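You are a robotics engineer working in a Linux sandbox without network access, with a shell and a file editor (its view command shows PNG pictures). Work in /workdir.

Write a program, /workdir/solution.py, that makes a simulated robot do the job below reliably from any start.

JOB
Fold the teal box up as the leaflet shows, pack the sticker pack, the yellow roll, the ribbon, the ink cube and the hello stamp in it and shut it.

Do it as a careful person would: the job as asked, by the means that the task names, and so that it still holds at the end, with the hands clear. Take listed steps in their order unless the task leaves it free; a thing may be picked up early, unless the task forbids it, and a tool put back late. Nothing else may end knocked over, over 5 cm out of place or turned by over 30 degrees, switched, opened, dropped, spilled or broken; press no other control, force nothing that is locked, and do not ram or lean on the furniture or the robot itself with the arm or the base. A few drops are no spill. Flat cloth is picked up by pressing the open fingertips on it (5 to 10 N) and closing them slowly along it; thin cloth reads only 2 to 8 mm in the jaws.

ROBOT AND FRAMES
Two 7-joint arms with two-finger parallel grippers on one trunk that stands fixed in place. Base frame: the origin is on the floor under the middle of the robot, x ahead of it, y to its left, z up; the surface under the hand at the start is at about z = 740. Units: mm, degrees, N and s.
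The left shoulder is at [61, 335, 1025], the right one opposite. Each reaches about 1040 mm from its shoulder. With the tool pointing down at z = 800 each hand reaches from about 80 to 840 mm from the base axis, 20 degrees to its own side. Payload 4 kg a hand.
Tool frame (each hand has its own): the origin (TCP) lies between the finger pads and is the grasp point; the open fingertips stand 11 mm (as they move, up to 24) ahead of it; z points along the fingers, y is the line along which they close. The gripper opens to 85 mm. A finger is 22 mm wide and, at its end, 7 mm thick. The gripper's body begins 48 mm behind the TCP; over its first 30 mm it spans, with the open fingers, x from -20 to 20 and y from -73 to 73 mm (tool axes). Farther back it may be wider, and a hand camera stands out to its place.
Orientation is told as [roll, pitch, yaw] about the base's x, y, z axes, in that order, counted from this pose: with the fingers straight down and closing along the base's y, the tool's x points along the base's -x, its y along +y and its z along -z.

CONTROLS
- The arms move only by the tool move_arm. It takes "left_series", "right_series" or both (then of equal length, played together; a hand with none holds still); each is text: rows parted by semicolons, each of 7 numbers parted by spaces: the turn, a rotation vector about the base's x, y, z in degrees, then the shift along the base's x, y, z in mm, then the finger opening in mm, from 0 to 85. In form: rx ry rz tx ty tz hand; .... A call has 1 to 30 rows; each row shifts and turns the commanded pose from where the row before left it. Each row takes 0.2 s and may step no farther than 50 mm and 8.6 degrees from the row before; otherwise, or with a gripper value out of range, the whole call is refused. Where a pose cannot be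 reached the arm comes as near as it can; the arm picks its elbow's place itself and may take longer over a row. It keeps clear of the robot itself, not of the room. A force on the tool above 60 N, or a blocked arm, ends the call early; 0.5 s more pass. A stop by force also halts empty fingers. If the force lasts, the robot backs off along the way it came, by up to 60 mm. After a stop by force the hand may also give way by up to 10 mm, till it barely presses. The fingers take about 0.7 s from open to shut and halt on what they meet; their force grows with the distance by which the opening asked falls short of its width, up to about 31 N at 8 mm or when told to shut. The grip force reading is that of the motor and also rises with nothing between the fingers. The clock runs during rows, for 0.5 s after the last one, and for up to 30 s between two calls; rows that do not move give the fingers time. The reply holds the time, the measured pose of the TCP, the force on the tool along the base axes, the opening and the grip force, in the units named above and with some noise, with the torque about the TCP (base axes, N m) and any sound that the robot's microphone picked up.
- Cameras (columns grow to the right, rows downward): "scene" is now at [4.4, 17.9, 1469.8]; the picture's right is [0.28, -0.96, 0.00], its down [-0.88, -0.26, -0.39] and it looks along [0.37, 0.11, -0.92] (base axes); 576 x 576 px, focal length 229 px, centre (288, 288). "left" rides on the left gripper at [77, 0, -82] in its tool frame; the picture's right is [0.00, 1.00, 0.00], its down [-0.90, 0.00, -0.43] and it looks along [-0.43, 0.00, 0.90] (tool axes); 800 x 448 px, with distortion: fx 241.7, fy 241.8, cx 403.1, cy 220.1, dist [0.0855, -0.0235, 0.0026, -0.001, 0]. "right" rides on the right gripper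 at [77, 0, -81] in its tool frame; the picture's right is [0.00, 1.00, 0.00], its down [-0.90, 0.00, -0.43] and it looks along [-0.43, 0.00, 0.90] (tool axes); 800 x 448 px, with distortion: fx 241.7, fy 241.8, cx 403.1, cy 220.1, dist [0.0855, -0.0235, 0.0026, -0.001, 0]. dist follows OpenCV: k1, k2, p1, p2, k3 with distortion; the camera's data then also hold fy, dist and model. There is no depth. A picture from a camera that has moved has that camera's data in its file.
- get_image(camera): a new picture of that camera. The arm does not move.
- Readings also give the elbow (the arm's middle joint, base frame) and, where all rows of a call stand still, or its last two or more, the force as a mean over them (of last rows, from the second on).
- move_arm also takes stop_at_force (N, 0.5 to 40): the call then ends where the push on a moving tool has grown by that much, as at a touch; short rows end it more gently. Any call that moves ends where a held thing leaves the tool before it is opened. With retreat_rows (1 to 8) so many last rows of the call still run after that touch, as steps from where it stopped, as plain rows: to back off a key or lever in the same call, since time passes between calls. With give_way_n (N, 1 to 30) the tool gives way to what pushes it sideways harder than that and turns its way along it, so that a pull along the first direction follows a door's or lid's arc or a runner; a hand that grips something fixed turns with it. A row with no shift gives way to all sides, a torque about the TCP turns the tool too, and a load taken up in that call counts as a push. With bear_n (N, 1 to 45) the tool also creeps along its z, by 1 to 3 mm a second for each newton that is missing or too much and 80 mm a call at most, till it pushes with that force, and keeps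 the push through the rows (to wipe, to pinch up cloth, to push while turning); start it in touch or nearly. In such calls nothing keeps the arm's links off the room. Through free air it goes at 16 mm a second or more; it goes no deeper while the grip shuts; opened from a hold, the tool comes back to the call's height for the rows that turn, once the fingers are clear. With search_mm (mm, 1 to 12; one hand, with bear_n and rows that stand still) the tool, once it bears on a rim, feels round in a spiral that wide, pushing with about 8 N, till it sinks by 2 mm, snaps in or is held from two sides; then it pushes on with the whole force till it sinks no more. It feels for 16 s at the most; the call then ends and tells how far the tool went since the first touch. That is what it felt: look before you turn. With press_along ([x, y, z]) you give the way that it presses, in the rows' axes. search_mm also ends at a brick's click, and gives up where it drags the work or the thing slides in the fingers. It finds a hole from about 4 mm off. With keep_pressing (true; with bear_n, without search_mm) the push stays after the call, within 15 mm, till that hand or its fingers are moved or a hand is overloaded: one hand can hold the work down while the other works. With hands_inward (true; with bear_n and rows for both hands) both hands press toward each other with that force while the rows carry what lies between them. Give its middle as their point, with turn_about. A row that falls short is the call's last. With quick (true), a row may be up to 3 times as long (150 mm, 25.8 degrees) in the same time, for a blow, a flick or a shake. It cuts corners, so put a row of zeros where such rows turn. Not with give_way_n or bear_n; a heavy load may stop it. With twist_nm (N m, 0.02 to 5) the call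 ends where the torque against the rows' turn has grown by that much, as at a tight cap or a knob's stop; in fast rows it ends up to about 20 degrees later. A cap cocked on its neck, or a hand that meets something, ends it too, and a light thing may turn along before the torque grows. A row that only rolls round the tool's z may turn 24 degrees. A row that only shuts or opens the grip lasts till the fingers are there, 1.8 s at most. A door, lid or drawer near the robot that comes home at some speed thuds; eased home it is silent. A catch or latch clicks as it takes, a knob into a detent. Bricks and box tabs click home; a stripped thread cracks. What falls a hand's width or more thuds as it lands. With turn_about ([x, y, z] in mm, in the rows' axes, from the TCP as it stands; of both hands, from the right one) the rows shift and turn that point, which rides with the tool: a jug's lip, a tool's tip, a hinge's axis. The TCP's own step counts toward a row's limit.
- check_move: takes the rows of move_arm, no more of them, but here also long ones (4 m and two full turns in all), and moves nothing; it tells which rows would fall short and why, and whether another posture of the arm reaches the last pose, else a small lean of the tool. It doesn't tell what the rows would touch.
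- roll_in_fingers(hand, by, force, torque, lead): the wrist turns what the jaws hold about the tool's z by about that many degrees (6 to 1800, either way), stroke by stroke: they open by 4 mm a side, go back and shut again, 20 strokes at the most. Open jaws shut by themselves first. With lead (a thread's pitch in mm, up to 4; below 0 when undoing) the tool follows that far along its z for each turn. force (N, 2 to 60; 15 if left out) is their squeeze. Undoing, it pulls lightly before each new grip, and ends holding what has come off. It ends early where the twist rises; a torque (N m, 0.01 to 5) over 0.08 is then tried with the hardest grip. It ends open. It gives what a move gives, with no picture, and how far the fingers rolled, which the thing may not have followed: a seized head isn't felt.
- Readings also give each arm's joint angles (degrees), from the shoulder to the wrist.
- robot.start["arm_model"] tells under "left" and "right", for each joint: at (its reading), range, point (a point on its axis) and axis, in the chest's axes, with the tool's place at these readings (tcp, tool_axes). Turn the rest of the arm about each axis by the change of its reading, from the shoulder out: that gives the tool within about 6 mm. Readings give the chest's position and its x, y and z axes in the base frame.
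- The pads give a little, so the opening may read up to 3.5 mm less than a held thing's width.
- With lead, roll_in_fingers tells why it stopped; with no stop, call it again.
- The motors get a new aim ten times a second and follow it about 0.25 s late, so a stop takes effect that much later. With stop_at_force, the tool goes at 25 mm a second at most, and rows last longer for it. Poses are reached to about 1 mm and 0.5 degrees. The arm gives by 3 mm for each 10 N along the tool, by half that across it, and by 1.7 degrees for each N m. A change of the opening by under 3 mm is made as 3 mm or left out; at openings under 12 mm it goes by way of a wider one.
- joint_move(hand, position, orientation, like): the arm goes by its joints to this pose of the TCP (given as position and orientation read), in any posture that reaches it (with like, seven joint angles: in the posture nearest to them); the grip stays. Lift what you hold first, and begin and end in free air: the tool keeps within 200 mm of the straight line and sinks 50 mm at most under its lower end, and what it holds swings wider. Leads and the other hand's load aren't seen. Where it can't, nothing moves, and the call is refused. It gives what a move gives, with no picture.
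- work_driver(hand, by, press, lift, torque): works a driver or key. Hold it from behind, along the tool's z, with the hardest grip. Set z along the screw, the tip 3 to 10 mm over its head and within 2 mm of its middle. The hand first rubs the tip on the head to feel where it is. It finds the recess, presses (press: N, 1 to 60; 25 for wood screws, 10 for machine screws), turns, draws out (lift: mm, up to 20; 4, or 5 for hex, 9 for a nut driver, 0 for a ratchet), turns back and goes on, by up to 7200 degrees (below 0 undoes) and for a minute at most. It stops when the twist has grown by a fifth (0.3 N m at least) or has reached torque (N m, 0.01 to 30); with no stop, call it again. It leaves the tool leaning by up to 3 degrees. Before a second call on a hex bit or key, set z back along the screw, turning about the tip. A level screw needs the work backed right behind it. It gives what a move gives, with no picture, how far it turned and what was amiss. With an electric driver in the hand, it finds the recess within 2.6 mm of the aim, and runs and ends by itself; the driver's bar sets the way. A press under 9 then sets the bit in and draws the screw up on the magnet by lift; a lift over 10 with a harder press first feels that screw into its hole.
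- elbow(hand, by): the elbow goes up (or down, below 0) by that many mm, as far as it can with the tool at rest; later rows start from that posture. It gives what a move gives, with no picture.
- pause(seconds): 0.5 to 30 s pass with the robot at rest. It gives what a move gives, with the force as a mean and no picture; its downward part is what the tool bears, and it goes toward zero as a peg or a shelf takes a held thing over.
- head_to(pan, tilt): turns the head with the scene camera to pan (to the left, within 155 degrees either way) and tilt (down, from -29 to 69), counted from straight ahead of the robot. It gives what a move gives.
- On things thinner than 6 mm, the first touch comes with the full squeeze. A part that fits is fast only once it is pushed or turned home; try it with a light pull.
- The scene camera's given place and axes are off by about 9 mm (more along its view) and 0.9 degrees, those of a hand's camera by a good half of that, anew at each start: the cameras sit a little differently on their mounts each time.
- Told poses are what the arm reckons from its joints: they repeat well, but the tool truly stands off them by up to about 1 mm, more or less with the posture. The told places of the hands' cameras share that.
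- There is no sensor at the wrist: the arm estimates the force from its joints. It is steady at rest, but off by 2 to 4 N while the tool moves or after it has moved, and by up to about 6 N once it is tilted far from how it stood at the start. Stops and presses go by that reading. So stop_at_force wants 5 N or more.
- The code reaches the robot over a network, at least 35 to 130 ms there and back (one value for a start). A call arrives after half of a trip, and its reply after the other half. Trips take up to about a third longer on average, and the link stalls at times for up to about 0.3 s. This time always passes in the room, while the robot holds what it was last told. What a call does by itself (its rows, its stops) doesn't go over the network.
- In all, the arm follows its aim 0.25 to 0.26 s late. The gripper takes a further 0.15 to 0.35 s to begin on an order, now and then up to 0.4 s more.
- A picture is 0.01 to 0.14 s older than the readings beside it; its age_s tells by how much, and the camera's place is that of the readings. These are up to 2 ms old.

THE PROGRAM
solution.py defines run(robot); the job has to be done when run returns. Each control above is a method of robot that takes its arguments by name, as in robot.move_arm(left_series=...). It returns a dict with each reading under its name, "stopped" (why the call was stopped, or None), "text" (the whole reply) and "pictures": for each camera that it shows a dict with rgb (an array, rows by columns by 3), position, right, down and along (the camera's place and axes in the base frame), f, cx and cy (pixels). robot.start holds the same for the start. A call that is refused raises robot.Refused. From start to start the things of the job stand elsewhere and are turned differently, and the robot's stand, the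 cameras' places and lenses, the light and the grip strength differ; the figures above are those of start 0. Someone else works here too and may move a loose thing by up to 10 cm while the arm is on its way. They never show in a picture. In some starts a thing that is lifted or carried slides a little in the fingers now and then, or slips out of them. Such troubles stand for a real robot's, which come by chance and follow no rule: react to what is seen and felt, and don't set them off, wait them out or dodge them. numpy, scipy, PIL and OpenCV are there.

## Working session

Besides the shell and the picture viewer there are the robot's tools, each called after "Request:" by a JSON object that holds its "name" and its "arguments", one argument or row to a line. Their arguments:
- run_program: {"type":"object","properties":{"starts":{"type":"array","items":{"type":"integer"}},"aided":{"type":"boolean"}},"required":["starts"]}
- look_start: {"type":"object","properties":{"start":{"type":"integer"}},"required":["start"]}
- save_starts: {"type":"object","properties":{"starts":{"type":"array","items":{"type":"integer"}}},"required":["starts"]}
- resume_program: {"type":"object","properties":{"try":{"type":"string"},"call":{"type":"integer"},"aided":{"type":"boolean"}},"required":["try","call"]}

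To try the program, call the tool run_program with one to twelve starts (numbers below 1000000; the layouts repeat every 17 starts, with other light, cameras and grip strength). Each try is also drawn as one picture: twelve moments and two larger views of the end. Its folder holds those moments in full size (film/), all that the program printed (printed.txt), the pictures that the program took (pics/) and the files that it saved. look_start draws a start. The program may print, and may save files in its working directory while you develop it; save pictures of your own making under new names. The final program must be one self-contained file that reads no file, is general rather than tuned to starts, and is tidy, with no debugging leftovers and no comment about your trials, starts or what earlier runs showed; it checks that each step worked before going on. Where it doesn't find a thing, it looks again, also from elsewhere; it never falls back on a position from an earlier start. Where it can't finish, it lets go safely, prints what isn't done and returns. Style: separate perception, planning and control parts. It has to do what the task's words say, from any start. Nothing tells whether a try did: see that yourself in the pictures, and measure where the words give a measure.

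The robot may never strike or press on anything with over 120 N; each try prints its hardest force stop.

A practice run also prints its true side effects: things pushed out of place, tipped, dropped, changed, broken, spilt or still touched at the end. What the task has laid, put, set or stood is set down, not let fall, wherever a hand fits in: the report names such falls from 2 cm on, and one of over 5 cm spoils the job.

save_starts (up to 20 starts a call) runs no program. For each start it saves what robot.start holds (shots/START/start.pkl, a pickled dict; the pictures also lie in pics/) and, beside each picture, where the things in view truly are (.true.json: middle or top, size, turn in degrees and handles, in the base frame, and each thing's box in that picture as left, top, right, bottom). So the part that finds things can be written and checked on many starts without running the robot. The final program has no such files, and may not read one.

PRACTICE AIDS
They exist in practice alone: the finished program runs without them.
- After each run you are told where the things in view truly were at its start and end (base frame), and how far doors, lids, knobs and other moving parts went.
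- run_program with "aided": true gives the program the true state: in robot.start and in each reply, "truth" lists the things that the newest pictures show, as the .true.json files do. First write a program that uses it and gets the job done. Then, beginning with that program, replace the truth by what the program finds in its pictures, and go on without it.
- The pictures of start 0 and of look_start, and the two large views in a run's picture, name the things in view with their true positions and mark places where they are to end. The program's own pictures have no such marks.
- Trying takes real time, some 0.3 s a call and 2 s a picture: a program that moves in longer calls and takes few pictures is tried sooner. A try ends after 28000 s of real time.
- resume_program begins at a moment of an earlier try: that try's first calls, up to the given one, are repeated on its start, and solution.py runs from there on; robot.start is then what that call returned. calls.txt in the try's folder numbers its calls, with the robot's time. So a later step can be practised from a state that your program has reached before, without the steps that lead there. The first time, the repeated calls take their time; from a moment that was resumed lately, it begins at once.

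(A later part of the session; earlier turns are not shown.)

```bash
cd /workdir; sed -n 340,660p src/p3_control.py; cat dev/hook.py
```

```text
        def act(attempt):
            self.get_set(ear.hand, ear.ready(), hold)
            top = ear.sweep + 3 * attempt
            self.arms.settle(ear.hand, ear.ready(), step=25)
            self.arms.go(ear.hand, *ear.sweeping(top), *[STILL] * 15)
            self.arms.go(ear.hand, *ear.leaving(top))

        self.achieve(f'folding the {ear.name}', lambda: self.box.angle(ear.name) >= ear.least, act, ear.choices())

    def slide_box(self, goal, hand, grip):
        """Pinches a standing wall and slides the box over the table."""
        def act(_):
            if self.hold is None or self.hold.hand == hand:
                self.travel({hand: grip, other(hand): self.lookout(-SIGNS[hand] * 170, 0, -SIGNS[hand] * 180)}, 105)
            self.arms.go(hand, above(grip, 100), STILL, STILL)
            self.arms.go(hand, grip, step=20)
            self.arms.go(hand, *[Pose(width=0)] * 4)
            if not 1.2 < self.arms.width(hand) < 14:
                raise Setback('the wall is not between the fingers')
            watch = Pose(vec(0, -SIGNS[hand] * 170, 0), self.arms.aim(other(hand)).attitude * vec(1, 0, 0))
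            self.travel({other(hand): watch}, 150)
            obstacles = np.vstack([leaflet_points(self.table)[::18], self.clutter,
                                   *map(thing_points, self.things.values())])
            for place in sliding_path(self.box, self.box.moved(*goal[:3]), grip.position, obstacles):
                self.box = place
                self.arms.move({hand: [grip._replace(width=None), STILL], other(hand): [above(watch, 150)]}, step=15)
            self.arms.go(hand, *[Pose(width=grip.width)] * 3, above(grip, 105), step=25)

        self.achieve('sliding the box', lambda: self.box.distance_to(goal) < 12, act)

    def fold_sides(self):
        """Raises one side, slides the blank by it to where there is room, raises the other."""
        first = first_side(self.box, self.table)
        self.fold_flat(*SIDES[first])
        fold = SIDES[first][0]
        grip = tips_at(fold.hinge + 2 * fold.out + 20 * fold.away + vec(0, 0, 15), (fold.yaw, *(10 * fold.away[:2])), 45)
        self.slide_box(work_place(self.box, self.table, self.things.values(), ROOM_TO_FOLD), fold.hand, grip)
        self.fold_flat(*SIDES['near' if first == 'far' else 'far'])

    def fold_ears(self):
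        for ear, hold in EARS:
            self.fold_ear(ear, hold)

    def curl_front(self):
        def bend():
            return sum(map(self.box.angle, FRONT_LOCKED))

        def act(attempt):
            self.get_set(LEFT, FRONT_EDGE.ready(), HOLD_BACK, 125)
            if bend() < 10:
                self.crack(FRONT_EDGE, 19 + 3 * attempt)
            else:
                self.arms.settle(LEFT, FRONT_EDGE.ready(), step=15)
            up, over, back = curling_path()
            self.arms.go(LEFT, *up, step=5)
            self.arms.go(LEFT, *over, *[STILL] * 6, step=8)
            self.arms.go(LEFT, *back, above(back[-1], 125), step=12)

        self.achieve('raising the front wall', lambda: bend() > 60, act, front_choices())

    def roll_front(self):
        """Rolls the inner wall over the ears and presses its tabs into their slots."""
        def act(_):
            (start,), over, down = rolling_path()
            self.get_set(LEFT, start, HOLD_BACK, 125)
            self.arms.settle(LEFT, start, step=20)
            self.arms.go(LEFT, *over, STILL, STILL, step=6)
            for pose in down:
                self.arms.go(LEFT, pose, *[STILL] * 3, step=5)
            self.arms.go(LEFT, *[Pose(width=0)] * 5)
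            if not 7 < self.arms.width(LEFT) < 11.5:
                raise Setback('the inner wall does not lie against the outer one')
            self.press_tabs_home()

        self.achieve('locking the front wall', lambda: self.box.angle('front') > 82 and self.box.angle('inner') > 85,
                     act, front_choices())

    def press_tabs_home(self):
        """One hand presses on the rim while the other squeezes and eases the wall, till it clicks."""
        arms, clicks = self.arms, self.arms.clicks + 2
        self.travel({RIGHT: RIM_PRESSER}, 105)
        arms.settle(RIGHT, nudged(RIM_PRESSER, 0, 0, 6), step=20)
        free = arms.force(RIGHT)
        arms.go(RIGHT, nudged(RIM_PRESSER, 0, 0, -7), STILL, STILL, step=3)
        for force in (25, 25, 28, 28, 32, 32, 20):
            arms.shift(RIGHT, 0, 0, np.clip(((arms.force(RIGHT) - free)[2] - force) / 2, -6, 6), wait=1, step=3)
            arms.go(LEFT, *[Pose(width=13.5)] * 4)
            if arms.clicks >= clicks:
                break
            arms.go(LEFT, *[Pose(width=0)] * 6)
        arms.go(LEFT, *[Pose(width=40)] * 3, above(arms.aim(LEFT), 110), nudged(above(arms.aim(LEFT), 130), 0, 60, 0),
                step=20)
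        arms.go(RIGHT, nudged(RIM_PRESSER, 0, 0, 12), step=6)
        arms.go(RIGHT, above(RIM_PRESSER, 130), self.lookout(-90, 150, -180), STILL)

    def fold_front(self):
        self.curl_front()
        self.roll_front()

    def crease_back(self):
        """Creases the back wall by tipping the tray up over it, which leaves the lid lying flat."""
        goal = work_place(self.box, self.table, self.things.values(), ROOM_TO_TIP)
        if abs(goal.y - self.box.y) > 14 or abs(goal.x - self.box.x) > 20 or abs(self.box.yaw) > 5:
            self.slide_box(goal, LEFT, tips_at((0, 77.5, 22), (0, 0, 0), 35))

        def act(_):
            tilt = int(self.box.angle('back'))
            self.get_set(LEFT, tray_lifter(tilt, -9), HOLD_BACK_WALL, 105 + 2 * tilt)
            self.arms.settle(LEFT, tray_lifter(tilt, -9), step=25)
            self.arms.go(LEFT, *[tray_lifter(a, 7) for a in (tilt, *range(tilt + 4, 30, 4))], STILL, STILL, step=6)
            self.arms.go(LEFT, *[tray_lifter(a, 6) for a in range(34, 96, 6)], *[STILL] * 20)
            self.arms.go(LEFT, *[tray_lifter(a, 4) for a in range(86, 55, -6)], tray_lifter(52, 0), tray_lifter(50, -30))

        self.box = self.box._replace(on_lid=True)
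        self.achieve('creasing the back wall', lambda: self.box.angle('back') > 28, act,
                     [{'back': angle} for angle in np.arange(0, 61, 1.5)])

    def fold_lid(self):
        self.travel({RIGHT: LID_FOLDS[0].ready()}, 130)
        for fold in LID_FOLDS:
            self.fold_flat(fold, HOLD_LID)

    def lower_tray(self):
        def act(_):
            tilt = self.box.angle('back')
            self.travel({LEFT: on_rim(tilt + 6), RIGHT: Pose(vec(0, -290, 0), (-180, 0, 0), 0)}, 210)
            self.measure()
            self.arms.settle(LEFT, on_rim(tilt + 6), step=25)
            self.arms.go(LEFT, *map(on_rim, np.linspace(tilt, 0, 9)), on_rim(0, 4), STILL, STILL, step=8)
            self.arms.go(LEFT, on_rim(0, -15), step=6)
            self.arms.go(LEFT, above(on_rim(0), 130))
            self.box = self.box._replace(on_lid=False)

        self.achieve('lowering the tray', lambda: not self.box.on_lid, act)

    # ---- packing ---------------------------------------------------------------------

    def notice(self, view, around=None):
        """Takes note of the things that a view shows and returns their names."""
        things = find_things(view, self.table, self.box, around)
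        self.things.update(things)
        return things.keys()

    def plan(self, name):
        others = [thing for thing in self.things.values() if thing.name != name]
        obstacles = np.vstack([leaflet_points(self.table), box_points(self.box), self.clutter,
                               *map(thing_points, others)])
        for slot in itertools.islice(free_slots(name, self.box, others), 12):
            transfer = plan_transfer(self.things[name], slot, self.box, obstacles)
            if transfer:
                return transfer
        return None

    def look_in(self, hand=LEFT):
        """Looks straight down into the tray."""
        self.stand_aside([other(hand)])
        yaw = 180 * SIGNS[hand] - self.box.yaw
        self.reach_over(hand, Pose(vec(-70, 0, 0), vec(yaw, 0, 0), 85), 150)
        view, = self.measure([hand])
        return self.notice(view, self.box[:2])

    def seek(self, name):
        """Looks for a thing in the tray, then all over the table."""
        self.things.pop(name, None)
        if name in self.look_in():
            return
        self.stand_aside()
        if not any(name in self.notice(scene) for scene in self.scene_views()):
            for y in (0, 200, 400):
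                point = vec(max(380, self.table.near + 120), y, TABLE_TOP)
                self.reach_over(LEFT, Pose(self.box.from_base(point), vec(170 - self.box.yaw, 0, 0), 85), 230)
                if name in self.notice(self.view(LEFT)):
                    return
            raise Setback('it is not to be seen')

    def home_in(self, name):
        """Brings a hand over the thing, till a close look shows it where the hand expects it."""
        for _ in range(self.TRIES):
            if name not in self.things:
                self.seek(name)
            known, transfer = self.things[name], self.plan(name)
            if transfer is None:
                del self.things[name]
                raise Setback('there is no room to take it')
            self.stand_aside([other(transfer.hand)])
            self.reach_over(transfer.hand, transfer.grasp, 105)
            if name not in self.notice(self.view(transfer.hand), known[1:3]):
                del self.things[name]
            elif math.dist(known[1:3], self.things[name][1:3]) < 12:
                closer = self.plan(name)
                if closer and closer.hand == transfer.hand:
                    return closer
        raise Setback('it was not found at close range')

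    def pick(self, name, transfer):
        arms, hand, width = self.arms, transfer.hand, KINDS[name].width
        self.reach_over(hand, transfer.grasp, 105)
        arms.go(hand, nudged(transfer.grasp, 0, 0, 28), STILL, step=30)
        if arms.go(hand, transfer.grasp, step=10, stop_at_force=12):
            raise Setback('the fingers met something on their way down')
        arms.go(hand, *[Pose(width=width - 9)] * 5)
        if abs(arms.width(hand) + 1 - width) > 4:
            raise Setback('it is not between the fingers')
        self.load = transfer

    def place(self, transfer):
        arms, hand = self.arms, transfer.hand
        path = carrying_path(transfer, self.box, self.table)
        arms.go(hand, path[0], step=15, carrying=True)
        arms.go(hand, *path[1:], STILL, step=35, carrying=True)
        box = self.box
        self.measure([hand])
        if box.distance_to(self.box) > 20:
            raise Setback('the box has moved')
        arms.go(hand, path[-1], STILL, carrying=True)
        arms.go(hand, nudged(transfer.place, 0, 0, -2)._replace(width=None), step=10, stop_at_force=7, carrying=True)
        if arms.aim(hand).position[2] > transfer.place.position[2] + 9:
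            raise Setback('it does not go down to the floor')
        self.unload(transfer.place)

    def unload(self, pose):
        hand, self.load = self.load.hand, None
        self.arms.go(hand, *[Pose(width=pose.width)] * 4)
        self.arms.go(hand, above(self.arms.aim(hand), 90), step=20)

    def put_back(self):
        """Sets what a hand still holds down where it was taken from."""
        arms, load = self.arms, self.load
        if load and arms.width(load.hand) > arms.aims[load.hand].width + 3:
            grasp = load.grasp._replace(width=None)
            lifted = above(arms.aim(load.hand), max(85, arms.aim(load.hand).position[2]))
            arms.go(load.hand, lifted, way_out(lifted, self.box, self.table),
                    way_out(above(grasp, 85), self.box, self.table), above(grasp, 85), nudged(grasp, 0, 0, 20))
            arms.go(load.hand, grasp, step=10, stop_at_force=7)
            self.unload(load.grasp)
        self.load = None

    def pack(self, name):
        for _ in range(2 * self.TRIES):
            try:
                transfer = self.home_in(name)
                self.pick(name, transfer)
                del self.things[name]
                self.place(transfer)
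                self.look_in(transfer.hand)
            except Setback as setback:
                print(f'packing the {name}: {setback}')
                self.recover()
                self.look_in()
            if name in self.things and is_packed(self.things[name], self.box):
                return
        raise Failure(f'the {name} could not be packed')

    # ---- shutting --------------------------------------------------------------------

    def shut(self):
        def act(_):
            arms = self.arms
            start, path = lid_path(self.box.angle('back'), self.box.angle('lid'))
            self.travel({LEFT: on_rim(0), RIGHT: start}, 200)
            self.measure()
            arms.settle(LEFT, on_rim(0, -8), step=25)
            arms.go(LEFT, on_rim(0, 7), step=4)
            arms.settle(RIGHT, start, step=25)
            arms.go(RIGHT, *path, STILL, STILL, step=12)
            arms.go(LEFT, on_rim(0, -8), nudged(on_rim(0, -8), 0, 45, 0), step=12)
            arms.move({RIGHT: [braced_pusher(a) for a in range(55, 71, 3)],
                       LEFT: [nudged(flap_pusher(70, 55), 0, 30, 0)]}, step=12)
            arms.settle(LEFT)
            arms.go(LEFT, *[flap_pusher(70, a) for a in range(50, 116, 5)], STILL, STILL, step=6)
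            angles = range(72, 83, 2)
            arms.move({RIGHT: [braced_pusher(a) for a in angles] + [STILL] * 2,
                       LEFT: [flap_pusher(a, 185 - a) for a in angles]}, step=3)
            arms.shift(LEFT, 0, 25, 5, step=8)
            arms.shift(LEFT, 0, 70, 60)
            arms.go(RIGHT, *[braced_pusher(a) for a in (84, 86, 88, 90)], braced_pusher(90, -2), *[STILL] * 10, step=3)
            arms.shift(RIGHT, 0, -4, 10, step=4)
            arms.shift(RIGHT, 0, -4, 25, wait=10, step=4)
            arms.shift(RIGHT, 0, -40, 110, wait=5, step=20)
            self.box = self.box.folded({'back': 88, 'lid': 91, 'flap': 87})

        self.achieve('shutting the lid', lambda: self.box.angle('back') > 80 and self.box.angle('back') + self.box.angle('lid') > 176,
                     act, lid_choices())

    def give_up(self):
        try:
            self.release()
        except Setback as setback:
            print(f'drawing back: {setback}')

    # ---- the whole -------------------------------------------------------------------

    def steps(self):
        return [('finding the blank', self.survey),
                ('the sides', self.fold_sides),
                ('the ears', self.fold_ears),
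                ('the front wall', self.fold_front),
                ('the back wall', self.crease_back),
                ('the wings and the flap', self.fold_lid),
                ('setting the tray down', self.lower_tray),
                *[(f'packing the {name}', lambda name=name: self.pack(name)) for name in SLOTS],
                ('shutting the box', self.shut)]


def run(robot):
    job = Job(robot)
    steps = job.steps()
    for index, (_, step) in enumerate(steps):
        try:
            step()
        except (Failure, Setback) as problem:
            print(f'Stopped, since {problem}. Not done: ' + ', '.join(name for name, _ in steps[index:]) + '.')
            job.give_up()
            return
    print('The box is folded, packed and shut.')


# ---- practice hook ----
import pickle as _pk, sys as _sys, traceback as _tb
np.set_printoptions(suppress=True, precision=1, linewidth=200)
_RESUME = None
_STOP_AFTER = None
_WATCH = ()
_N = {'left side': 'far side', 'right side': 'near side', 'left front ear': 'far front ear', 'left back ear': 'far back ear', 'right front ear': 'near front ear',
      'right back ear': 'near back ear', 'front wall': 'front', 'wall top': 'rim', 'inner wall': 'inner', 'back wall': 'back', 'lid': 'lid', 'lid flap': 'flap',
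      'left lid wing': 'far wing', 'right lid wing': 'near wing'}
class _Log:
    def __init__(s, robot):
        s.robot, s.start, s.Refused, s.n, s.t, s.truth, s.f, s.npic = robot, robot.start, robot.Refused, 0, 0, {}, open('log.txt', 'w'), 0
        s.states = {}
    def dump(s):
        job = s.job
        s.states[s.n] = (s.n, s.step, dict(mounts=job.mounts, clutter=job.clutter, table=job.table and tuple(job.table), things={n: tuple(t) for n, t in job.things.items()},
                         hold=next((k for k, v in globals().items() if k.startswith('HOLD_') and v is job.hold), None), box=tuple(job.box), aims={h: tuple(a) for h, a in job.arms.aims.items()}))
    def say(s, *a): print('%d t%.0f' % (s.n, s.t), *a, file=s.f, flush=True)
    def __getattr__(s, name):
        def call(**k):
            r = getattr(s.robot, name)(**k); s.n += 1; s.t = r.get('time', s.t)
            for t in (r.get('truth') or []): s.truth[t['name']] = t
            fr = _sys._getframe(1)
            while fr.f_code.co_name in ('move', 'go', 'shift', 'settle', 'view', '<listcomp>'): fr = fr.f_back
            if name == 'move_arm':
                heard = re.search(r'heard:[^\n]*', r['text'])
                s.say('  .', fr.f_code.co_name, fr.f_lineno, *['%s %s F%s w%.1f' % (h[0], s.job.box.from_base(r[h+'_position']).round(), (vec(*r[h+'_ft_force']) @ about_z(s.job.box.yaw)).round(), r[h+'_width']) for h in HANDS],
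                      s.job.angles(*_WATCH), heard.group(0) if heard else '', r['stopped'] or '', r['text'] if 'out of reach' in r['text'] else '')
            else: s.npic += name == 'get_image'; s.say('  .', name, k, 'pic', s.npic)
            s.dump()
            return r
        return call
def _dev(robot):
    log = _Log(robot); job = Job(log); log.job = job
    mb = measure_box
    def measure_box2(views, box, choices=()):
        b = mb(views, box, choices); T = log.truth
        out = ['M', *['%.2f' % agreement([v], b) for v in views], 'all %.2f' % agreement(views, b), vec(*b[:3])]
        if 'teal box' in T:
            t = T['teal box']; c = (b.frames()[0][0] @ vec(0, 0, 1.5)+b.frames()[1][0])
            out += ['err', vec(c[0]-t['centre'][0], c[1]-t['centre'][1], wrap(b.yaw-t['yaw']-180))]
        for k, n in _N.items():
            t = T.get('teal box '+k, {}).get('now')
            if n in b.angles or (t and abs(t) > 3): out.append('%s %.0f/%s' % (''.join(w[0] for w in n.split()) if ' ' in n else n, b.angle(n), '?' if t is None else '%.0f' % t))
        log.say(*out)
        _pk.dump(dict(npic=log.npic, cams=[v.camera for v in views], box=tuple(box), choices=list(choices), out=tuple(b), mounts=job.mounts,
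                      truth={n: T.get('teal box '+k, {}).get('now') for k, n in _N.items()}), open('m%03d.pkl' % log.n, 'wb'))
        return b
    globals()['measure_box'] = measure_box2
    ft = find_things
    def find_things2(view, table, box, around=None):
        things = ft(view, table, box, around); out = []
        for n, t in things.items():
            tr = log.truth.get(n)
            out.append('%s %s' % (n.split()[-1], np.r_[box.from_base((t.x, t.y, 0))[:2], t.yaw-box.yaw]) + (' e%s' % vec(t.x-tr['centre'][0], t.y-tr['centre'][1], 0 if t.kind.round else wrap(t.yaw-tr['yaw'], 90)) if tr else ''))
        log.say('T', view.camera, *out); return things
    globals()['find_things'] = find_things2
    globals()['print'] = lambda *a, **k: (__import__('builtins').print(*a, **k), None if 'file' in k else log.say('!!', *a))
    steps = job.steps(); log.step = 0
    def angles(*names): return ' '.join('%s=%.1f' % (n, log.truth.get('teal box '+k, {}).get('now', -99)) for k, n in _N.items() if n in names)
    job.log, job.angles = log, angles
    if _RESUME:
        log.n, log.step, state = _pk.load(open(_RESUME, 'rb'))
        job.box = Box(*state['box']); job.arms.aims = {h: Pose(*a) for h, a in state['aims'].items()}
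        job.mounts, job.clutter, job.table = state['mounts'], state['clutter'], Table(*state['table'])
        job.things = {n: Thing(*t) for n, t in state['things'].items()}
        job.hold = state['hold'] and globals()[state['hold']]
    try:
        if 'experiment' in globals():
            if not experiment(job, job.arms): return
        for i, (name, step) in list(enumerate(steps))[log.step:]:
            log.step = i; log.dump(); log.say('=====', i, name)
            try: step()
            except (Failure, Setback) as p:
                print('Stopped at', name, p); job.give_up(); return
            if i == _STOP_AFTER: break
        print('done t=%.0f' % log.t)
    finally:
        log.dump(); _pk.dump(log.states, open('states.pkl', 'wb'))
run = _dev
```

```bash
cd /workdir; cat src/p1_perception.py
```

```text
# ======================================================================================
# Perception
# ======================================================================================

class View:
    """A picture with its camera.  `mount` corrects the told camera: turn, shift, edge bleed."""

    def __init__(self, camera, picture, mount=None):
        self.camera = camera
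        self.rgb = np.asarray(picture['rgb'], np.float32)
        self.told_position = vec(*picture['position'])
        axes = np.array([picture['right'], picture['down'], picture['along']], float).T
        self.told_axes = Rotation.from_matrix(axes).as_matrix()
        self.focal = vec(picture['f'], picture.get('fy') or picture['f'])
        self.centre = vec(picture['cx'], picture['cy'])
        dist = picture.get('dist')
        self.dist = np.zeros(5) if dist is None else vec(*dist)
        self.set_mount(np.zeros(7) if mount is None else mount)

    def set_mount(self, mount):
        self.axes = self.told_axes @ rotation(mount[:3])
        self.position = self.told_position + self.told_axes @ mount[3:6]
        self.bleed = mount[6]

    def project(self, points):
        """Pixels of points; those out of the lens's field land far outside the picture."""
        local = (np.asarray(points, float) - self.position) @ self.axes
        depth = np.maximum(local[..., 2], 1e-3)
        x, y = local[..., 0] / depth, local[..., 1] / depth
        r2 = np.minimum(x * x + y * y, 3.6)
        k1, k2, p1, p2, k3 = self.dist
        radial = 1 + r2 * (k1 + r2 * (k2 + r2 * k3))
        bent = np.stack([x * radial + 2 * p1 * x * y + p2 * (r2 + 2 * x * x),
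                         y * radial + 2 * p2 * x * y + p1 * (r2 + 2 * y * y)], -1)
        return np.where(r2[..., None] < 3.6, self.centre + self.focal * bent, -1e4)

    def rays(self, pixels):
        matrix = np.array([[self.focal[0], 0, self.centre[0]], [0, self.focal[1], self.centre[1]], [0, 0, 1]])
        flat = cv2.undistortPoints(np.asarray(pixels, float).reshape(-1, 1, 2), matrix, self.dist)[:, 0]
        return np.c_[flat, np.ones(len(flat))] @ self.axes.T

    def on_plane(self, pixels, z):
        rays = self.rays(pixels)
        return self.position + rays * ((z - self.position[2]) / np.minimum(rays[:, 2], -1e-3))[:, None]

    def shows(self, pixels, margin=2):
        size = vec(*self.rgb.shape[1::-1])
        return ((pixels >= margin) & (pixels <= size - 1 - margin)).all(-1)

    def colours(self, pixels):
        pixels = np.asarray(pixels, np.float32)
        grid = pixels.reshape(-1, pixels.shape[-2], 2)
        found = cv2.remap(self.rgb, grid[..., 0], grid[..., 1], cv2.INTER_LINEAR)
        return found.reshape(*pixels.shape[:-1], 3)


class Plan:
    """A view redrawn on a level plane, its rows along the base's x and its columns along y."""

    def __init__(self, view, corner, size, z, step):
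        self.view, self.corner, self.z, self.step = view, vec(*corner), z, step
        self.x, self.y = np.meshgrid(*(c + np.arange(0.0, s, step) for c, s in zip(corner, size)), indexing='ij')
        self.rgb = view.colours(view.project(np.stack([self.x, self.y, np.full_like(self.x, z)], -1)))

    def place(self, cells):
        """The x and y of OpenCV points (column, row)."""
        return self.corner + self.step * np.asarray(cells, float)[..., ::-1]

    def flatten(self, points):
        """The x and y at which the plan shows these points."""
        eye = self.view.position
        return (eye + (points - eye) * ((self.z - eye[2]) / np.minimum(points[:, 2] - eye[2], -20))[:, None])[:, :2]

    def shadow_of(self, points):
        """The cells that the convex body with these corners covers."""
        cells = np.round(8 * (self.flatten(points) - self.corner)[:, ::-1] / self.step).astype(np.int32)
        return cv2.fillConvexPoly(np.zeros(self.x.shape, np.uint8), cv2.convexHull(cells), 1, shift=3) > 0

    def disc(self, diameter):
        cells = 2 * int(diameter / self.step / 2) + 1
        return cv2.getStructuringElement(cv2.MORPH_ELLIPSE, (cells, cells))

    def morph(self, mask, operation, diameter):
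        return cv2.morphologyEx(mask.astype(np.uint8), operation, self.disc(diameter)) > 0

    def against_table(self, sample):
        """The colours divided by that of the bare table nearby, which fills most of `sample`."""
        table = np.median(self.rgb[sample], 0) + 1
        for blur in (90, 35):
            bare = is_table((self.rgb + 1) / table, 1.3).astype(np.float32)[..., None] * sample[..., None]
            size = (max(8, self.rgb.shape[1] // 4), max(8, self.rgb.shape[0] // 4))
            sums = cv2.resize(np.dstack([(self.rgb + 1) * bare + 1e-3 * table, bare + 1e-3]).astype(np.float32),
                              size, interpolation=cv2.INTER_AREA)
            sums = cv2.resize(cv2.GaussianBlur(sums, (0, 0), blur / self.step / 4), self.rgb.shape[1::-1])
            table = sums[..., :3] / sums[..., 3:]
        return cv2.GaussianBlur(((self.rgb + 1) / table).astype(np.float32), (0, 0), 0.7)


def is_teal(rgb):
    r, g, b = np.moveaxis(rgb, -1, 0)
    return (g - r > 0.14 * (g + r) + 3) & (b > 0.62 * g) & (b < 1.3 * g)


def is_black(rgb):
    return (rgb.max(-1) < 48) & ~is_teal(rgb)


def is_table(ratio, brightest=1.2):
    """For colours relative to the table's: grey, from its own brightness down to a shadow's."""
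    grey = ratio.max(-1) < 1.14 * ratio.min(-1)
    return grey & (ratio.mean(-1) > 0.6) & (ratio.mean(-1) < brightest)


def _outline_samples(step=4.0):
    """Points along each panel's outline: panel, place, outward direction, whether it is cut."""
    rows = []
    for index, (name, panel) in enumerate(PANELS.items()):
        corners = np.array(panel.outline, float)
        for a, b in zip(corners, np.roll(corners, -1, 0)):
            length = np.linalg.norm(b - a)
            along = (b - a) / length
            out = vec(along[1], -along[0])
            for s in np.arange(3, length - 2, step):
                beyond = a + s * along + 0.5 * out
                cut = not any(cv2.pointPolygonTest(np.float32(p.outline), tuple(beyond), False) >= 0
                              for p in PANELS.values())
                rows.append((index, *(a + s * along), *out, cut))
    rows = np.array(rows)
    flat = np.zeros((len(rows), 1))
    return rows[:, 0].astype(int), np.c_[rows[:, 1:3], flat], np.c_[rows[:, 3:5], flat], rows[:, 5] > 0


EDGE_PANEL, EDGE_PLACE, EDGE_OUT, EDGE_CUT = _outline_samples()


def placed(frames, panels, points):
    """Points of the flat blank at their places on the folded box."""
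    return np.einsum('nij,nj->ni', frames[0][panels], points) + frames[1][panels]


def first_hits(frames, eye, points):
    """For the rays from eye through points: the share of the way at which they first meet card."""
    nearest = np.full(len(points), np.inf)
    for panel, turn, shift in zip(PANELS.values(), *frames):
        start, rays = (eye - shift) @ turn, (points - eye) @ turn
        corners = np.array(panel.outline, float)
        sides = np.roll(corners, -1, 0) - corners
        for face in (0, CARD):
            share = (face - start[2]) / np.where(np.abs(rays[:, 2]) < 1e-9, 1e-9, rays[:, 2])
            offset = (start[:2] + rays[:, :2] * share[:, None])[:, None] - corners
            inside = (sides[:, 0] * offset[..., 1] - sides[:, 1] * offset[..., 0] >= 0).all(1)
            nearest = np.where(inside & (share > 0), np.minimum(nearest, share), nearest)
    return nearest


class Edges(namedtuple('Edges', 'view panels places pixels normals')):
    """Points on the box's edges: their places on the blank and in a view, and their outward way."""

    def only(self, chosen):
        return Edges(self.view, *(part[chosen] for part in self[1:]))


def expected_edges(view, box):
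    """The places where the view should show a teal face end at a cut or against the room."""
    frames = box.frames()
    turns = frames[0][EDGE_PANEL]
    sight = view.position - placed(frames, EDGE_PANEL, EDGE_PLACE + vec(0, 0, CARD / 2))
    distance = np.linalg.norm(sight, axis=1)
    sight = np.einsum('nij,ni->nj', turns, sight) / distance[:, None]
    places = EDGE_PLACE + np.outer(sight[:, 2] > 0, vec(0, 0, CARD))
    points = placed(frames, EDGE_PANEL, places)
    pixels = view.project(points)
    along = np.cross(vec(0, 0, 1), EDGE_OUT)
    tangents = view.project(placed(frames, EDGE_PANEL, places + along)) - pixels
    cut_width = CARD * (sight * EDGE_OUT).sum(1) * EDGE_CUT * view.focal[0] / distance
    across = np.outer(np.sign(sight[:, 2]) * (cut_width > 0), vec(0, 0, -1))
    outward = view.project(placed(frames, EDGE_PANEL, places + EDGE_OUT + across)) - pixels
    normals = tangents[:, ::-1] * vec(1, -1) / np.maximum(np.linalg.norm(tangents, axis=1), 1e-9)[:, None]
    normals *= np.sign((normals * outward).sum(1))[:, None]
    keep = view.shows(pixels, 5) & ((np.abs(sight[:, 2]) > 0.12) | (cut_width > 1.5))
    keep &= (1 - first_hits(frames, view.position, points)) * distance < 2
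    index = np.flatnonzero(keep)
    if len(index):
        beside = view.position + view.rays(pixels[index] + 3 * normals[index])
        open_air = np.isinf(first_hits(frames, view.position, beside))
        index = index[open_air | (cut_width[index] > 1.5)]
    return Edges(view, EDGE_PANEL[index], places[index], pixels[index], normals[index])


def seen_edges(edges, reach):
    """The edges moved, by up to `reach` pixels, to where teal does end in the picture."""
    if not len(edges.pixels):
        return edges
    offsets = np.arange(-reach - 7, reach + 7.1, 0.5)
    pixels = edges.pixels[:, None] + offsets[:, None] * edges.normals[:, None]
    rgb = edges.view.colours(pixels)
    level = cv2.GaussianBlur(rgb[..., 1] - rgb[..., 0], (5, 1), 1.0)

    def shifted(values, by):
        return np.roll(values, -by, 1)

    drop = shifted(level, -2) - shifted(level, 2)
    teal, black = is_teal(rgb), is_black(rgb)
    good = (drop >= shifted(drop, -1)) & (drop > shifted(drop, 1)) & (np.abs(offsets) <= reach)
    good &= shifted(teal, -4) & shifted(teal, -7) & edges.view.shows(pixels, 4)
    good &= np.minimum(shifted(level, 3), shifted(level, 5)) < 0.35 * shifted(level, -5)
    good &= (drop > 0.35 * shifted(level, -5)) & ~(shifted(black, 8) & shifted(black, 13))
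    best = np.where(good, np.abs(offsets), np.inf).argmin(1)
    rows = np.flatnonzero(good.any(1))
    before, peak, after = (drop[rows, best[rows] + k] for k in (-1, 0, 1))
    offset = offsets[best[rows]] + 0.25 * (after - before) / np.maximum(2 * peak - before - after, 1e-6)
    return Edges(edges.view, edges.panels[rows], edges.places[rows],
                 edges.pixels[rows] + offset[:, None] * edges.normals[rows], edges.normals[rows])


def edge_misses(found, box):
    frames = box.frames()
    return np.concatenate([((e.view.project(placed(frames, e.panels, e.places)) - e.pixels) * e.normals).sum(1)
                           + e.view.bleed for e in found])


def robust_step(misses, values, start, spreads, scale):
    """One Gauss-Newton step on misses(values), held near `start` by the spreads."""
    now = misses(values)
    slopes = np.array([(misses(values + 0.02 * unit) - now) / 0.02 for unit in np.eye(len(values))]).T
    weights = 1 / (1 + (now / scale) ** 2) ** 2 / (2 * scale) ** 2
    normal = slopes.T @ (slopes * weights[:, None]) + np.diag(spreads ** -2.0)
    return values - np.linalg.solve(normal, slopes.T @ (weights * now) + (values - start) / spreads ** 2)


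def fit_edges(views, build, spreads, reaches, unsure=()):
    """The values, about zero, for which the box build(values) best matches the views' edges.

    The edges of the panels named in `unsure` are left out.
    """
    values = start = np.zeros(len(spreads))
    sure = np.array([name not in unsure for name in PANELS])
    for reach in reaches:
        box, found = build(values), []
        for view in views:
            edges = expected_edges(view, box)
            found.append(seen_edges(edges.only(sure[edges.panels]), reach))
        for _ in range(2):
            values = robust_step(lambda v: edge_misses(found, build(v)), values, start,
                                 vec(*spreads), max(0.6, reach / 3))
    return values


def calibrate(views, box):
    """The place of the flat blank and the mounts of the views' cameras, fitted together."""
    cameras = sorted({view.camera for view in views})

    def mounts(values):
        return {camera: values[3 + 7 * i:10 + 7 * i] for i, camera in enumerate(cameras)}

    def build(values):
        for view in views:
            view.set_mount(mounts(values)[view.camera])
        return box.moved(*(vec(*box[:3]) + values[:3]))

    spreads = [20, 20, 4]
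    for camera in cameras:
        spreads += [0.8, 0.8, 0.8, 6, 6, 9, 0.2] if camera == 'scene' else [0.6, 0.6, 0.6, 4, 4, 6, 0.3]
    values = fit_edges(views, build, spreads, (36, 26, 18, 12, 8, 5, 3, 2, 2))
    return build(values), mounts(values)


def edge_counts(views, box, reach=2):
    """How many of the box's edge points the views show in place, and how many they should."""
    found = expected = 0
    for view in views:
        edges = expected_edges(view, box)
        if len(edges.pixels):
            edges = edges.only(~is_black(view.colours(edges.pixels - 2 * edges.normals)))
            found += len(seen_edges(edges, reach).pixels)
            expected += len(edges.pixels)
    return found, expected


def agreement(views, box):
    found, expected = edge_counts(views, box)
    return found / (expected + 15)


def refine_box(views, box, reaches, unsure=()):
    names = [name for name, angle in box.angles.items() if abs(angle) > 2 and name not in unsure]

    def build(values):
        angles = {name: box.angle(name) + change for name, change in zip(names, values[3:])}
        return box.moved(*(vec(*box[:3]) + values[:3])).folded(angles)

    return build(fit_edges(views, build, [4, 4, 1.5] + [3] * len(names), reaches, unsure))


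def measure_box(views, box, choices=()):
    """The box as the views show it; `choices` lists angles that the last step may have left."""
    unsure = set()
    for name, panel in PANELS.items():
        if panel.parent in unsure or any(name in angles for angles in choices):
            unsure.add(name)
    if box.on_lid and 'back' in unsure:
        unsure = set(PANELS) - {'lid', 'flap', 'far wing', 'near wing'}

    def support(candidate, reach=2):
        found, expected = edge_counts(views, candidate, reach)
        return found - 0.35 * expected

    box = refine_box(views, box, (12, 7, 4), unsure)
    candidates = sorted([box.folded(angles) for angles in choices] or [box], key=lambda b: -support(b, 3))
    return max([refine_box(views, candidate, (5, 3, 2)) for candidate in candidates[:4]], key=support)


def panel_corners(box):
    """The corners of each panel, in the base frame."""
    return [np.c_[panel.outline, np.full(len(panel.outline), CARD)] @ turn.T + shift
            for panel, turn, shift in zip(PANELS.values(), *box.frames())]


def box_shadow(plan, box):
    return np.any([plan.shadow_of(corners) for corners in panel_corners(box)], 0)


def search_box(view, box, yaws):
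    """The box, folded as it is, where its shape best covers the teal in the view, or None."""
    plan = Plan(view, (-200, -1200), (1400, 2100), TABLE_TOP + CARD, 5)
    teal = is_teal(plan.rgb).astype(np.float32)
    best, found = 0.5, None
    for yaw in yaws:
        stencil = Plan(view, (box.x - 380, box.y - 380), (760, 760), plan.z, plan.step)
        inside = box_shadow(stencil, box.moved(box.x, box.y, yaw))
        weights = (2.0 * inside - stencil.morph(inside, cv2.MORPH_DILATE, 50)) / inside.sum()
        _, score, _, cell = cv2.minMaxLoc(cv2.matchTemplate(teal, weights.astype(np.float32), cv2.TM_CCORR))
        if score > best:
            best, found = score, box.moved(*(plan.place(cell) + 380), yaw)
    return found


Table = namedtuple('Table', 'near right leaflets')
LEAFLET_WIDTH, LEAFLET_HEIGHT, LEAFLET_SLOPE = 420, 265, 0.36


def find_table(view, box):
    """The table's near edge (x), its right end (y) and the foot lines of the leaflets on it."""
    plan = Plan(view, (60, -1000), (900, 1700), TABLE_TOP, 2.5)
    card = plan.morph(box_shadow(plan, box), cv2.MORPH_DILATE, 10)
    ratio = plan.against_table((np.abs(plan.x - box.x - 30) < 120) & ~card)
    bare = plan.morph(is_table(ratio, 1.3) & (ratio.mean(-1) > 0.7), cv2.MORPH_OPEN, 10)

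    def end_of(places, start, known, axis):
        share = (bare & known).sum(axis) / np.maximum(known.sum(axis), 1)
        gone = places[(places < start) & (share < 0.4)]
        return gone.max() + plan.step / 2 if len(gone) else places[0]

    near = end_of(plan.x[:, 0], box.x, ~card & (np.abs(plan.y - box.y - 100) < 400), 1)
    right = end_of(plan.y[0], box.y - 290, ~card & (np.abs(plan.x - near - 180) < 160), 0)
    return Table(near, right, find_leaflets(plan, (plan.x > near + 150) & (plan.y > right + 20), ratio))


def find_leaflets(plan, region, ratio):
    """Long straight lines behind which the grey table turns to pale card."""
    def behind(values, by):
        return np.roll(values, -round(by / plan.step), 0)

    light = cv2.GaussianBlur(np.log(plan.rgb.mean(-1) + 1), (0, 0), 1.0)
    rise = behind(light, 2.5) - behind(light, -2.5)
    step = region & (rise >= behind(rise, 2.5)) & (rise > behind(rise, -2.5)) & (rise > 0.04)
    step &= np.maximum(behind(light, 5), behind(light, 15)) > np.maximum(behind(light, -12), behind(light, -22)) + 0.07
    step &= behind(ratio.max(-1) < 1.2 * ratio.min(-1), -15) & behind(ratio.max(-1) < 1.5 * ratio.min(-1), 5)
    points = np.c_[plan.x[step], plan.y[step]]
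    feet = []
    while len(points):
        best = points[:0]
        for slant in np.arange(-25, 25.1, 0.5):
            depth = points @ vec(cosd(slant), sind(slant))
            counts, bins = np.histogram(depth, np.arange(0, 1300, 2.0))
            counts = np.convolve(counts, np.ones(3), 'same')
            line = points[np.abs(depth - bins[counts.argmax()] - 1) < 4]
            line = line[line[:, 1].argsort()]
            ends = np.searchsorted(line[:, 1], line[:, 1] + LEAFLET_WIDTH + 10)
            first = (ends - np.arange(len(line))).argmax()
            best = max(best, line[first:ends[first]], key=len)
        if len(best) * plan.step < 110:
            break
        slope = np.polyfit(best[:, 1], best[:, 0], 1)
        feet.append([vec(np.polyval(slope, y), y) for y in best[[0, -1], 1]])
        hidden = (points[:, 0] > np.polyval(slope, points[:, 1]) - 10) \
            & (np.abs(points[:, 1] - best[[0, -1], 1].mean()) < np.ptp(best[:, 1]) / 2 + 30)
        points = points[~hidden]
    return feet


Kind = namedtuple('Kind', 'length width height round vivid')
KINDS = {
    'ribbon': Kind(42, 42, 18, True, True),
    'ink cube': Kind(33, 33, 19, False, True),
    'yellow roll': Kind(47, 47, 22, True, True),
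    'sticker pack': Kind(70, 50, 16, False, False),
    'hello stamp': Kind(50, 30, 20, False, False),
}


class Thing(namedtuple('Thing', 'name x y z yaw')):
    """One of the things to pack; z is the height of its underside, yaw that of its length."""

    @property
    def kind(self):
        return KINDS[self.name]

    def outline(self):
        if self.kind.round:
            turns = np.linspace(0, 2 * np.pi, 32, endpoint=False)
            unit = np.c_[np.cos(turns), np.sin(turns)]
        else:
            unit = np.array([(1, 1), (-1, 1), (-1, -1), (1, -1)])
        return unit * vec(*self.kind[:2]) / 2 @ about_z(self.yaw)[:2, :2].T + vec(self.x, self.y)

    def corners(self):
        return np.array([(*p, self.z + h) for p in self.outline() for h in (0, self.kind.height)])


def colour_masks(ratio):
    """For each thing, the cells that have its colour."""
    r, g, b = np.moveaxis(ratio, -1, 0)
    lit = ratio.max(-1) > 0.3
    return {
        'ribbon': lit & (g > 1.3 * r) & (b < 0.72 * g),
        'ink cube': lit & (b > 1.2 * g) & (r > 0.98 * g) & (b > 1.08 * r),
        'yellow roll': lit & (b < 0.55 * g) & (g > 0.72 * r) & (g < 1.2 * r),
        'sticker pack': (r > 1.05) & (r > 0.96 * g) & (r < 1.5 * g) & (b > 0.92 * g),
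        'hello stamp': lit & (b > 0.42 * g) & (b < 0.9 * g) & (r > 0.98 * g) & (r < 1.6 * g),
    }


def leaflet_corners(foot):
    back = vec(LEAFLET_SLOPE * LEAFLET_HEIGHT, 0, LEAFLET_HEIGHT)
    return np.array([vec(*end, TABLE_TOP) + offset for end in foot for offset in (0, back, vec(200, 0, 0))])


def patches(plan, mask, least, most):
    """The connected parts of a mask, filled to their hulls, with an area in the range (mm2)."""
    for contour in cv2.findContours(mask.astype(np.uint8), cv2.RETR_EXTERNAL, cv2.CHAIN_APPROX_NONE)[0]:
        hull = cv2.convexHull(contour)
        if least < cv2.contourArea(hull) * plan.step ** 2 < most:
            yield cv2.fillConvexPoly(np.zeros(mask.shape, np.uint8), hull, 1) > 0


def find_things(view, table, box, around=None):
    """The things to pack that the view shows, on the whole table or in a square `around` a place."""
    if around is None:
        plan = Plan(view, (table.near, table.right), (650, 1400), TABLE_TOP + 18, 2.5)
    else:
        plan = Plan(view, vec(*around) - 190, (380, 380), TABLE_TOP + 18, 2.5 if view.camera == 'scene' else 1.25)
    top = (plan.x > table.near + 4) & (plan.y > table.right + 6) & (plan.rgb.max(-1) > 0)
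    for foot in table.leaflets:
        top &= ~plan.morph(plan.shadow_of(leaflet_corners(foot)), cv2.MORPH_DILATE, 16)
    card = is_teal(plan.rgb)
    sample = top & ~card & ~is_black(plan.rgb) & (plan.x < table.near + 420)
    if sample.mean() < 0.02:
        return {}
    ratio = plan.against_table(sample)
    colours = colour_masks(ratio)
    grey = (ratio.max(-1) < 1.14 * ratio.min(-1)) & (ratio.mean(-1) < 1.2) & (plan.rgb.min(-1) < 243)
    cool = (ratio[..., 0] < 0.93 * ratio[..., 1]) & (ratio[..., 2] > 0.8 * ratio[..., 1])
    dark = top & ~card & (ratio.max(-1) < 0.5) & (view.camera == 'scene')
    matter = top & ~grey & ~cool & (ratio.max(-1) > 0.3) | top & colours['ribbon']
    things = {}
    for name, kind in KINDS.items():
        area, found = kind.length * kind.width, []
        seeds = plan.morph(matter & colours[name] if kind.vivid else matter, cv2.MORPH_CLOSE, 2 * plan.step)
        seeds = plan.morph(seeds, cv2.MORPH_OPEN, 2 * plan.step)
        for patch in patches(plan, seeds, 0.35 * area, 2.6 * area):
            if colours[name][patch].mean() < 0.1:
                continue
            body = patch | matter & plan.morph(patch, cv2.MORPH_DILATE, 4 * plan.step * kind.vivid)
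            middle = vec(plan.x[patch].mean(), plan.y[patch].mean(), TABLE_TOP)
            middle[2] += CARD * (np.abs(box.from_base(middle)).max() < 85)
            cost, thing = fit_silhouette(plan, Thing(name, *middle, 0), body)
            crowding = dark[plan.morph(patch, cv2.MORPH_DILATE, 40) & ~patch].mean()
            if cost < 1.2 + 0.6 * plan.step:
                found.append((cost + 20 * crowding, thing))
        if found and min(found)[0] < 6:
            things[name] = min(found)[1]
            matter &= ~plan.morph(plan.shadow_of(things[name].corners()), cv2.MORPH_DILATE, 4 * plan.step)
    return things


def fit_silhouette(plan, guess, mask):
    """The thing placed so that its outline in the plan best matches the mask's, and the misfit."""
    ways = np.array([(cosd(a), sind(a)) for a in range(0, 360, 6)])
    seen = (np.c_[plan.x[mask], plan.y[mask]] @ ways.T).max(0) + plan.step / 2
    slopes = np.c_[ways, np.ones(len(ways))]
    fits = []
    for yaw in [0] if guess.kind.round else np.arange(-90, 90, 1.5):
        misses = seen - (plan.flatten(guess._replace(yaw=yaw).corners()) @ ways.T).max(0)
        weights = np.ones(len(ways))
        for _ in range(4):
            shift = np.linalg.lstsq(slopes * weights[:, None], misses * weights, rcond=None)[0]
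            left = np.abs(misses - slopes @ shift)
            weights = 1 / np.sqrt(1 + (left / plan.step) ** 2)
        cost = np.minimum(left, 4 * plan.step).mean() + 0.6 * max(0, abs(shift[2]) - plan.step)
        fits.append((cost, guess._replace(x=guess.x + shift[0], y=guess.y + shift[1], yaw=yaw)))
    return min(fits)


def find_clutter(view, box, table, things):
    """Whatever else is on the table, as points with a guess of its height."""
    plan = Plan(view, (table.near + 12, table.right + 12), (410, 1300), TABLE_TOP, 5)
    known = [leaflet_corners(foot) for foot in table.leaflets] + [thing.corners() for thing in things]
    card = is_teal(plan.rgb) & plan.morph(box_shadow(plan, box), cv2.MORPH_DILATE, 60)
    known = np.any([card, box_shadow(plan, box)] + [plan.shadow_of(corners) for corners in known], 0)
    free = ~plan.morph(known, cv2.MORPH_DILATE, 20)
    clutter = plan.morph(free & ~is_table(plan.against_table(free), 1.5), cv2.MORPH_OPEN, 10)
    points = [np.zeros((0, 3))]
    for patch in patches(plan, clutter, 300, 25000):
        height = 32 if patch.sum() * plan.step ** 2 < 2500 else 130
        points.append(np.c_[plan.x[patch], plan.y[patch], np.full(patch.sum(), TABLE_TOP + height)][::3])
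    return np.vstack(points)
```

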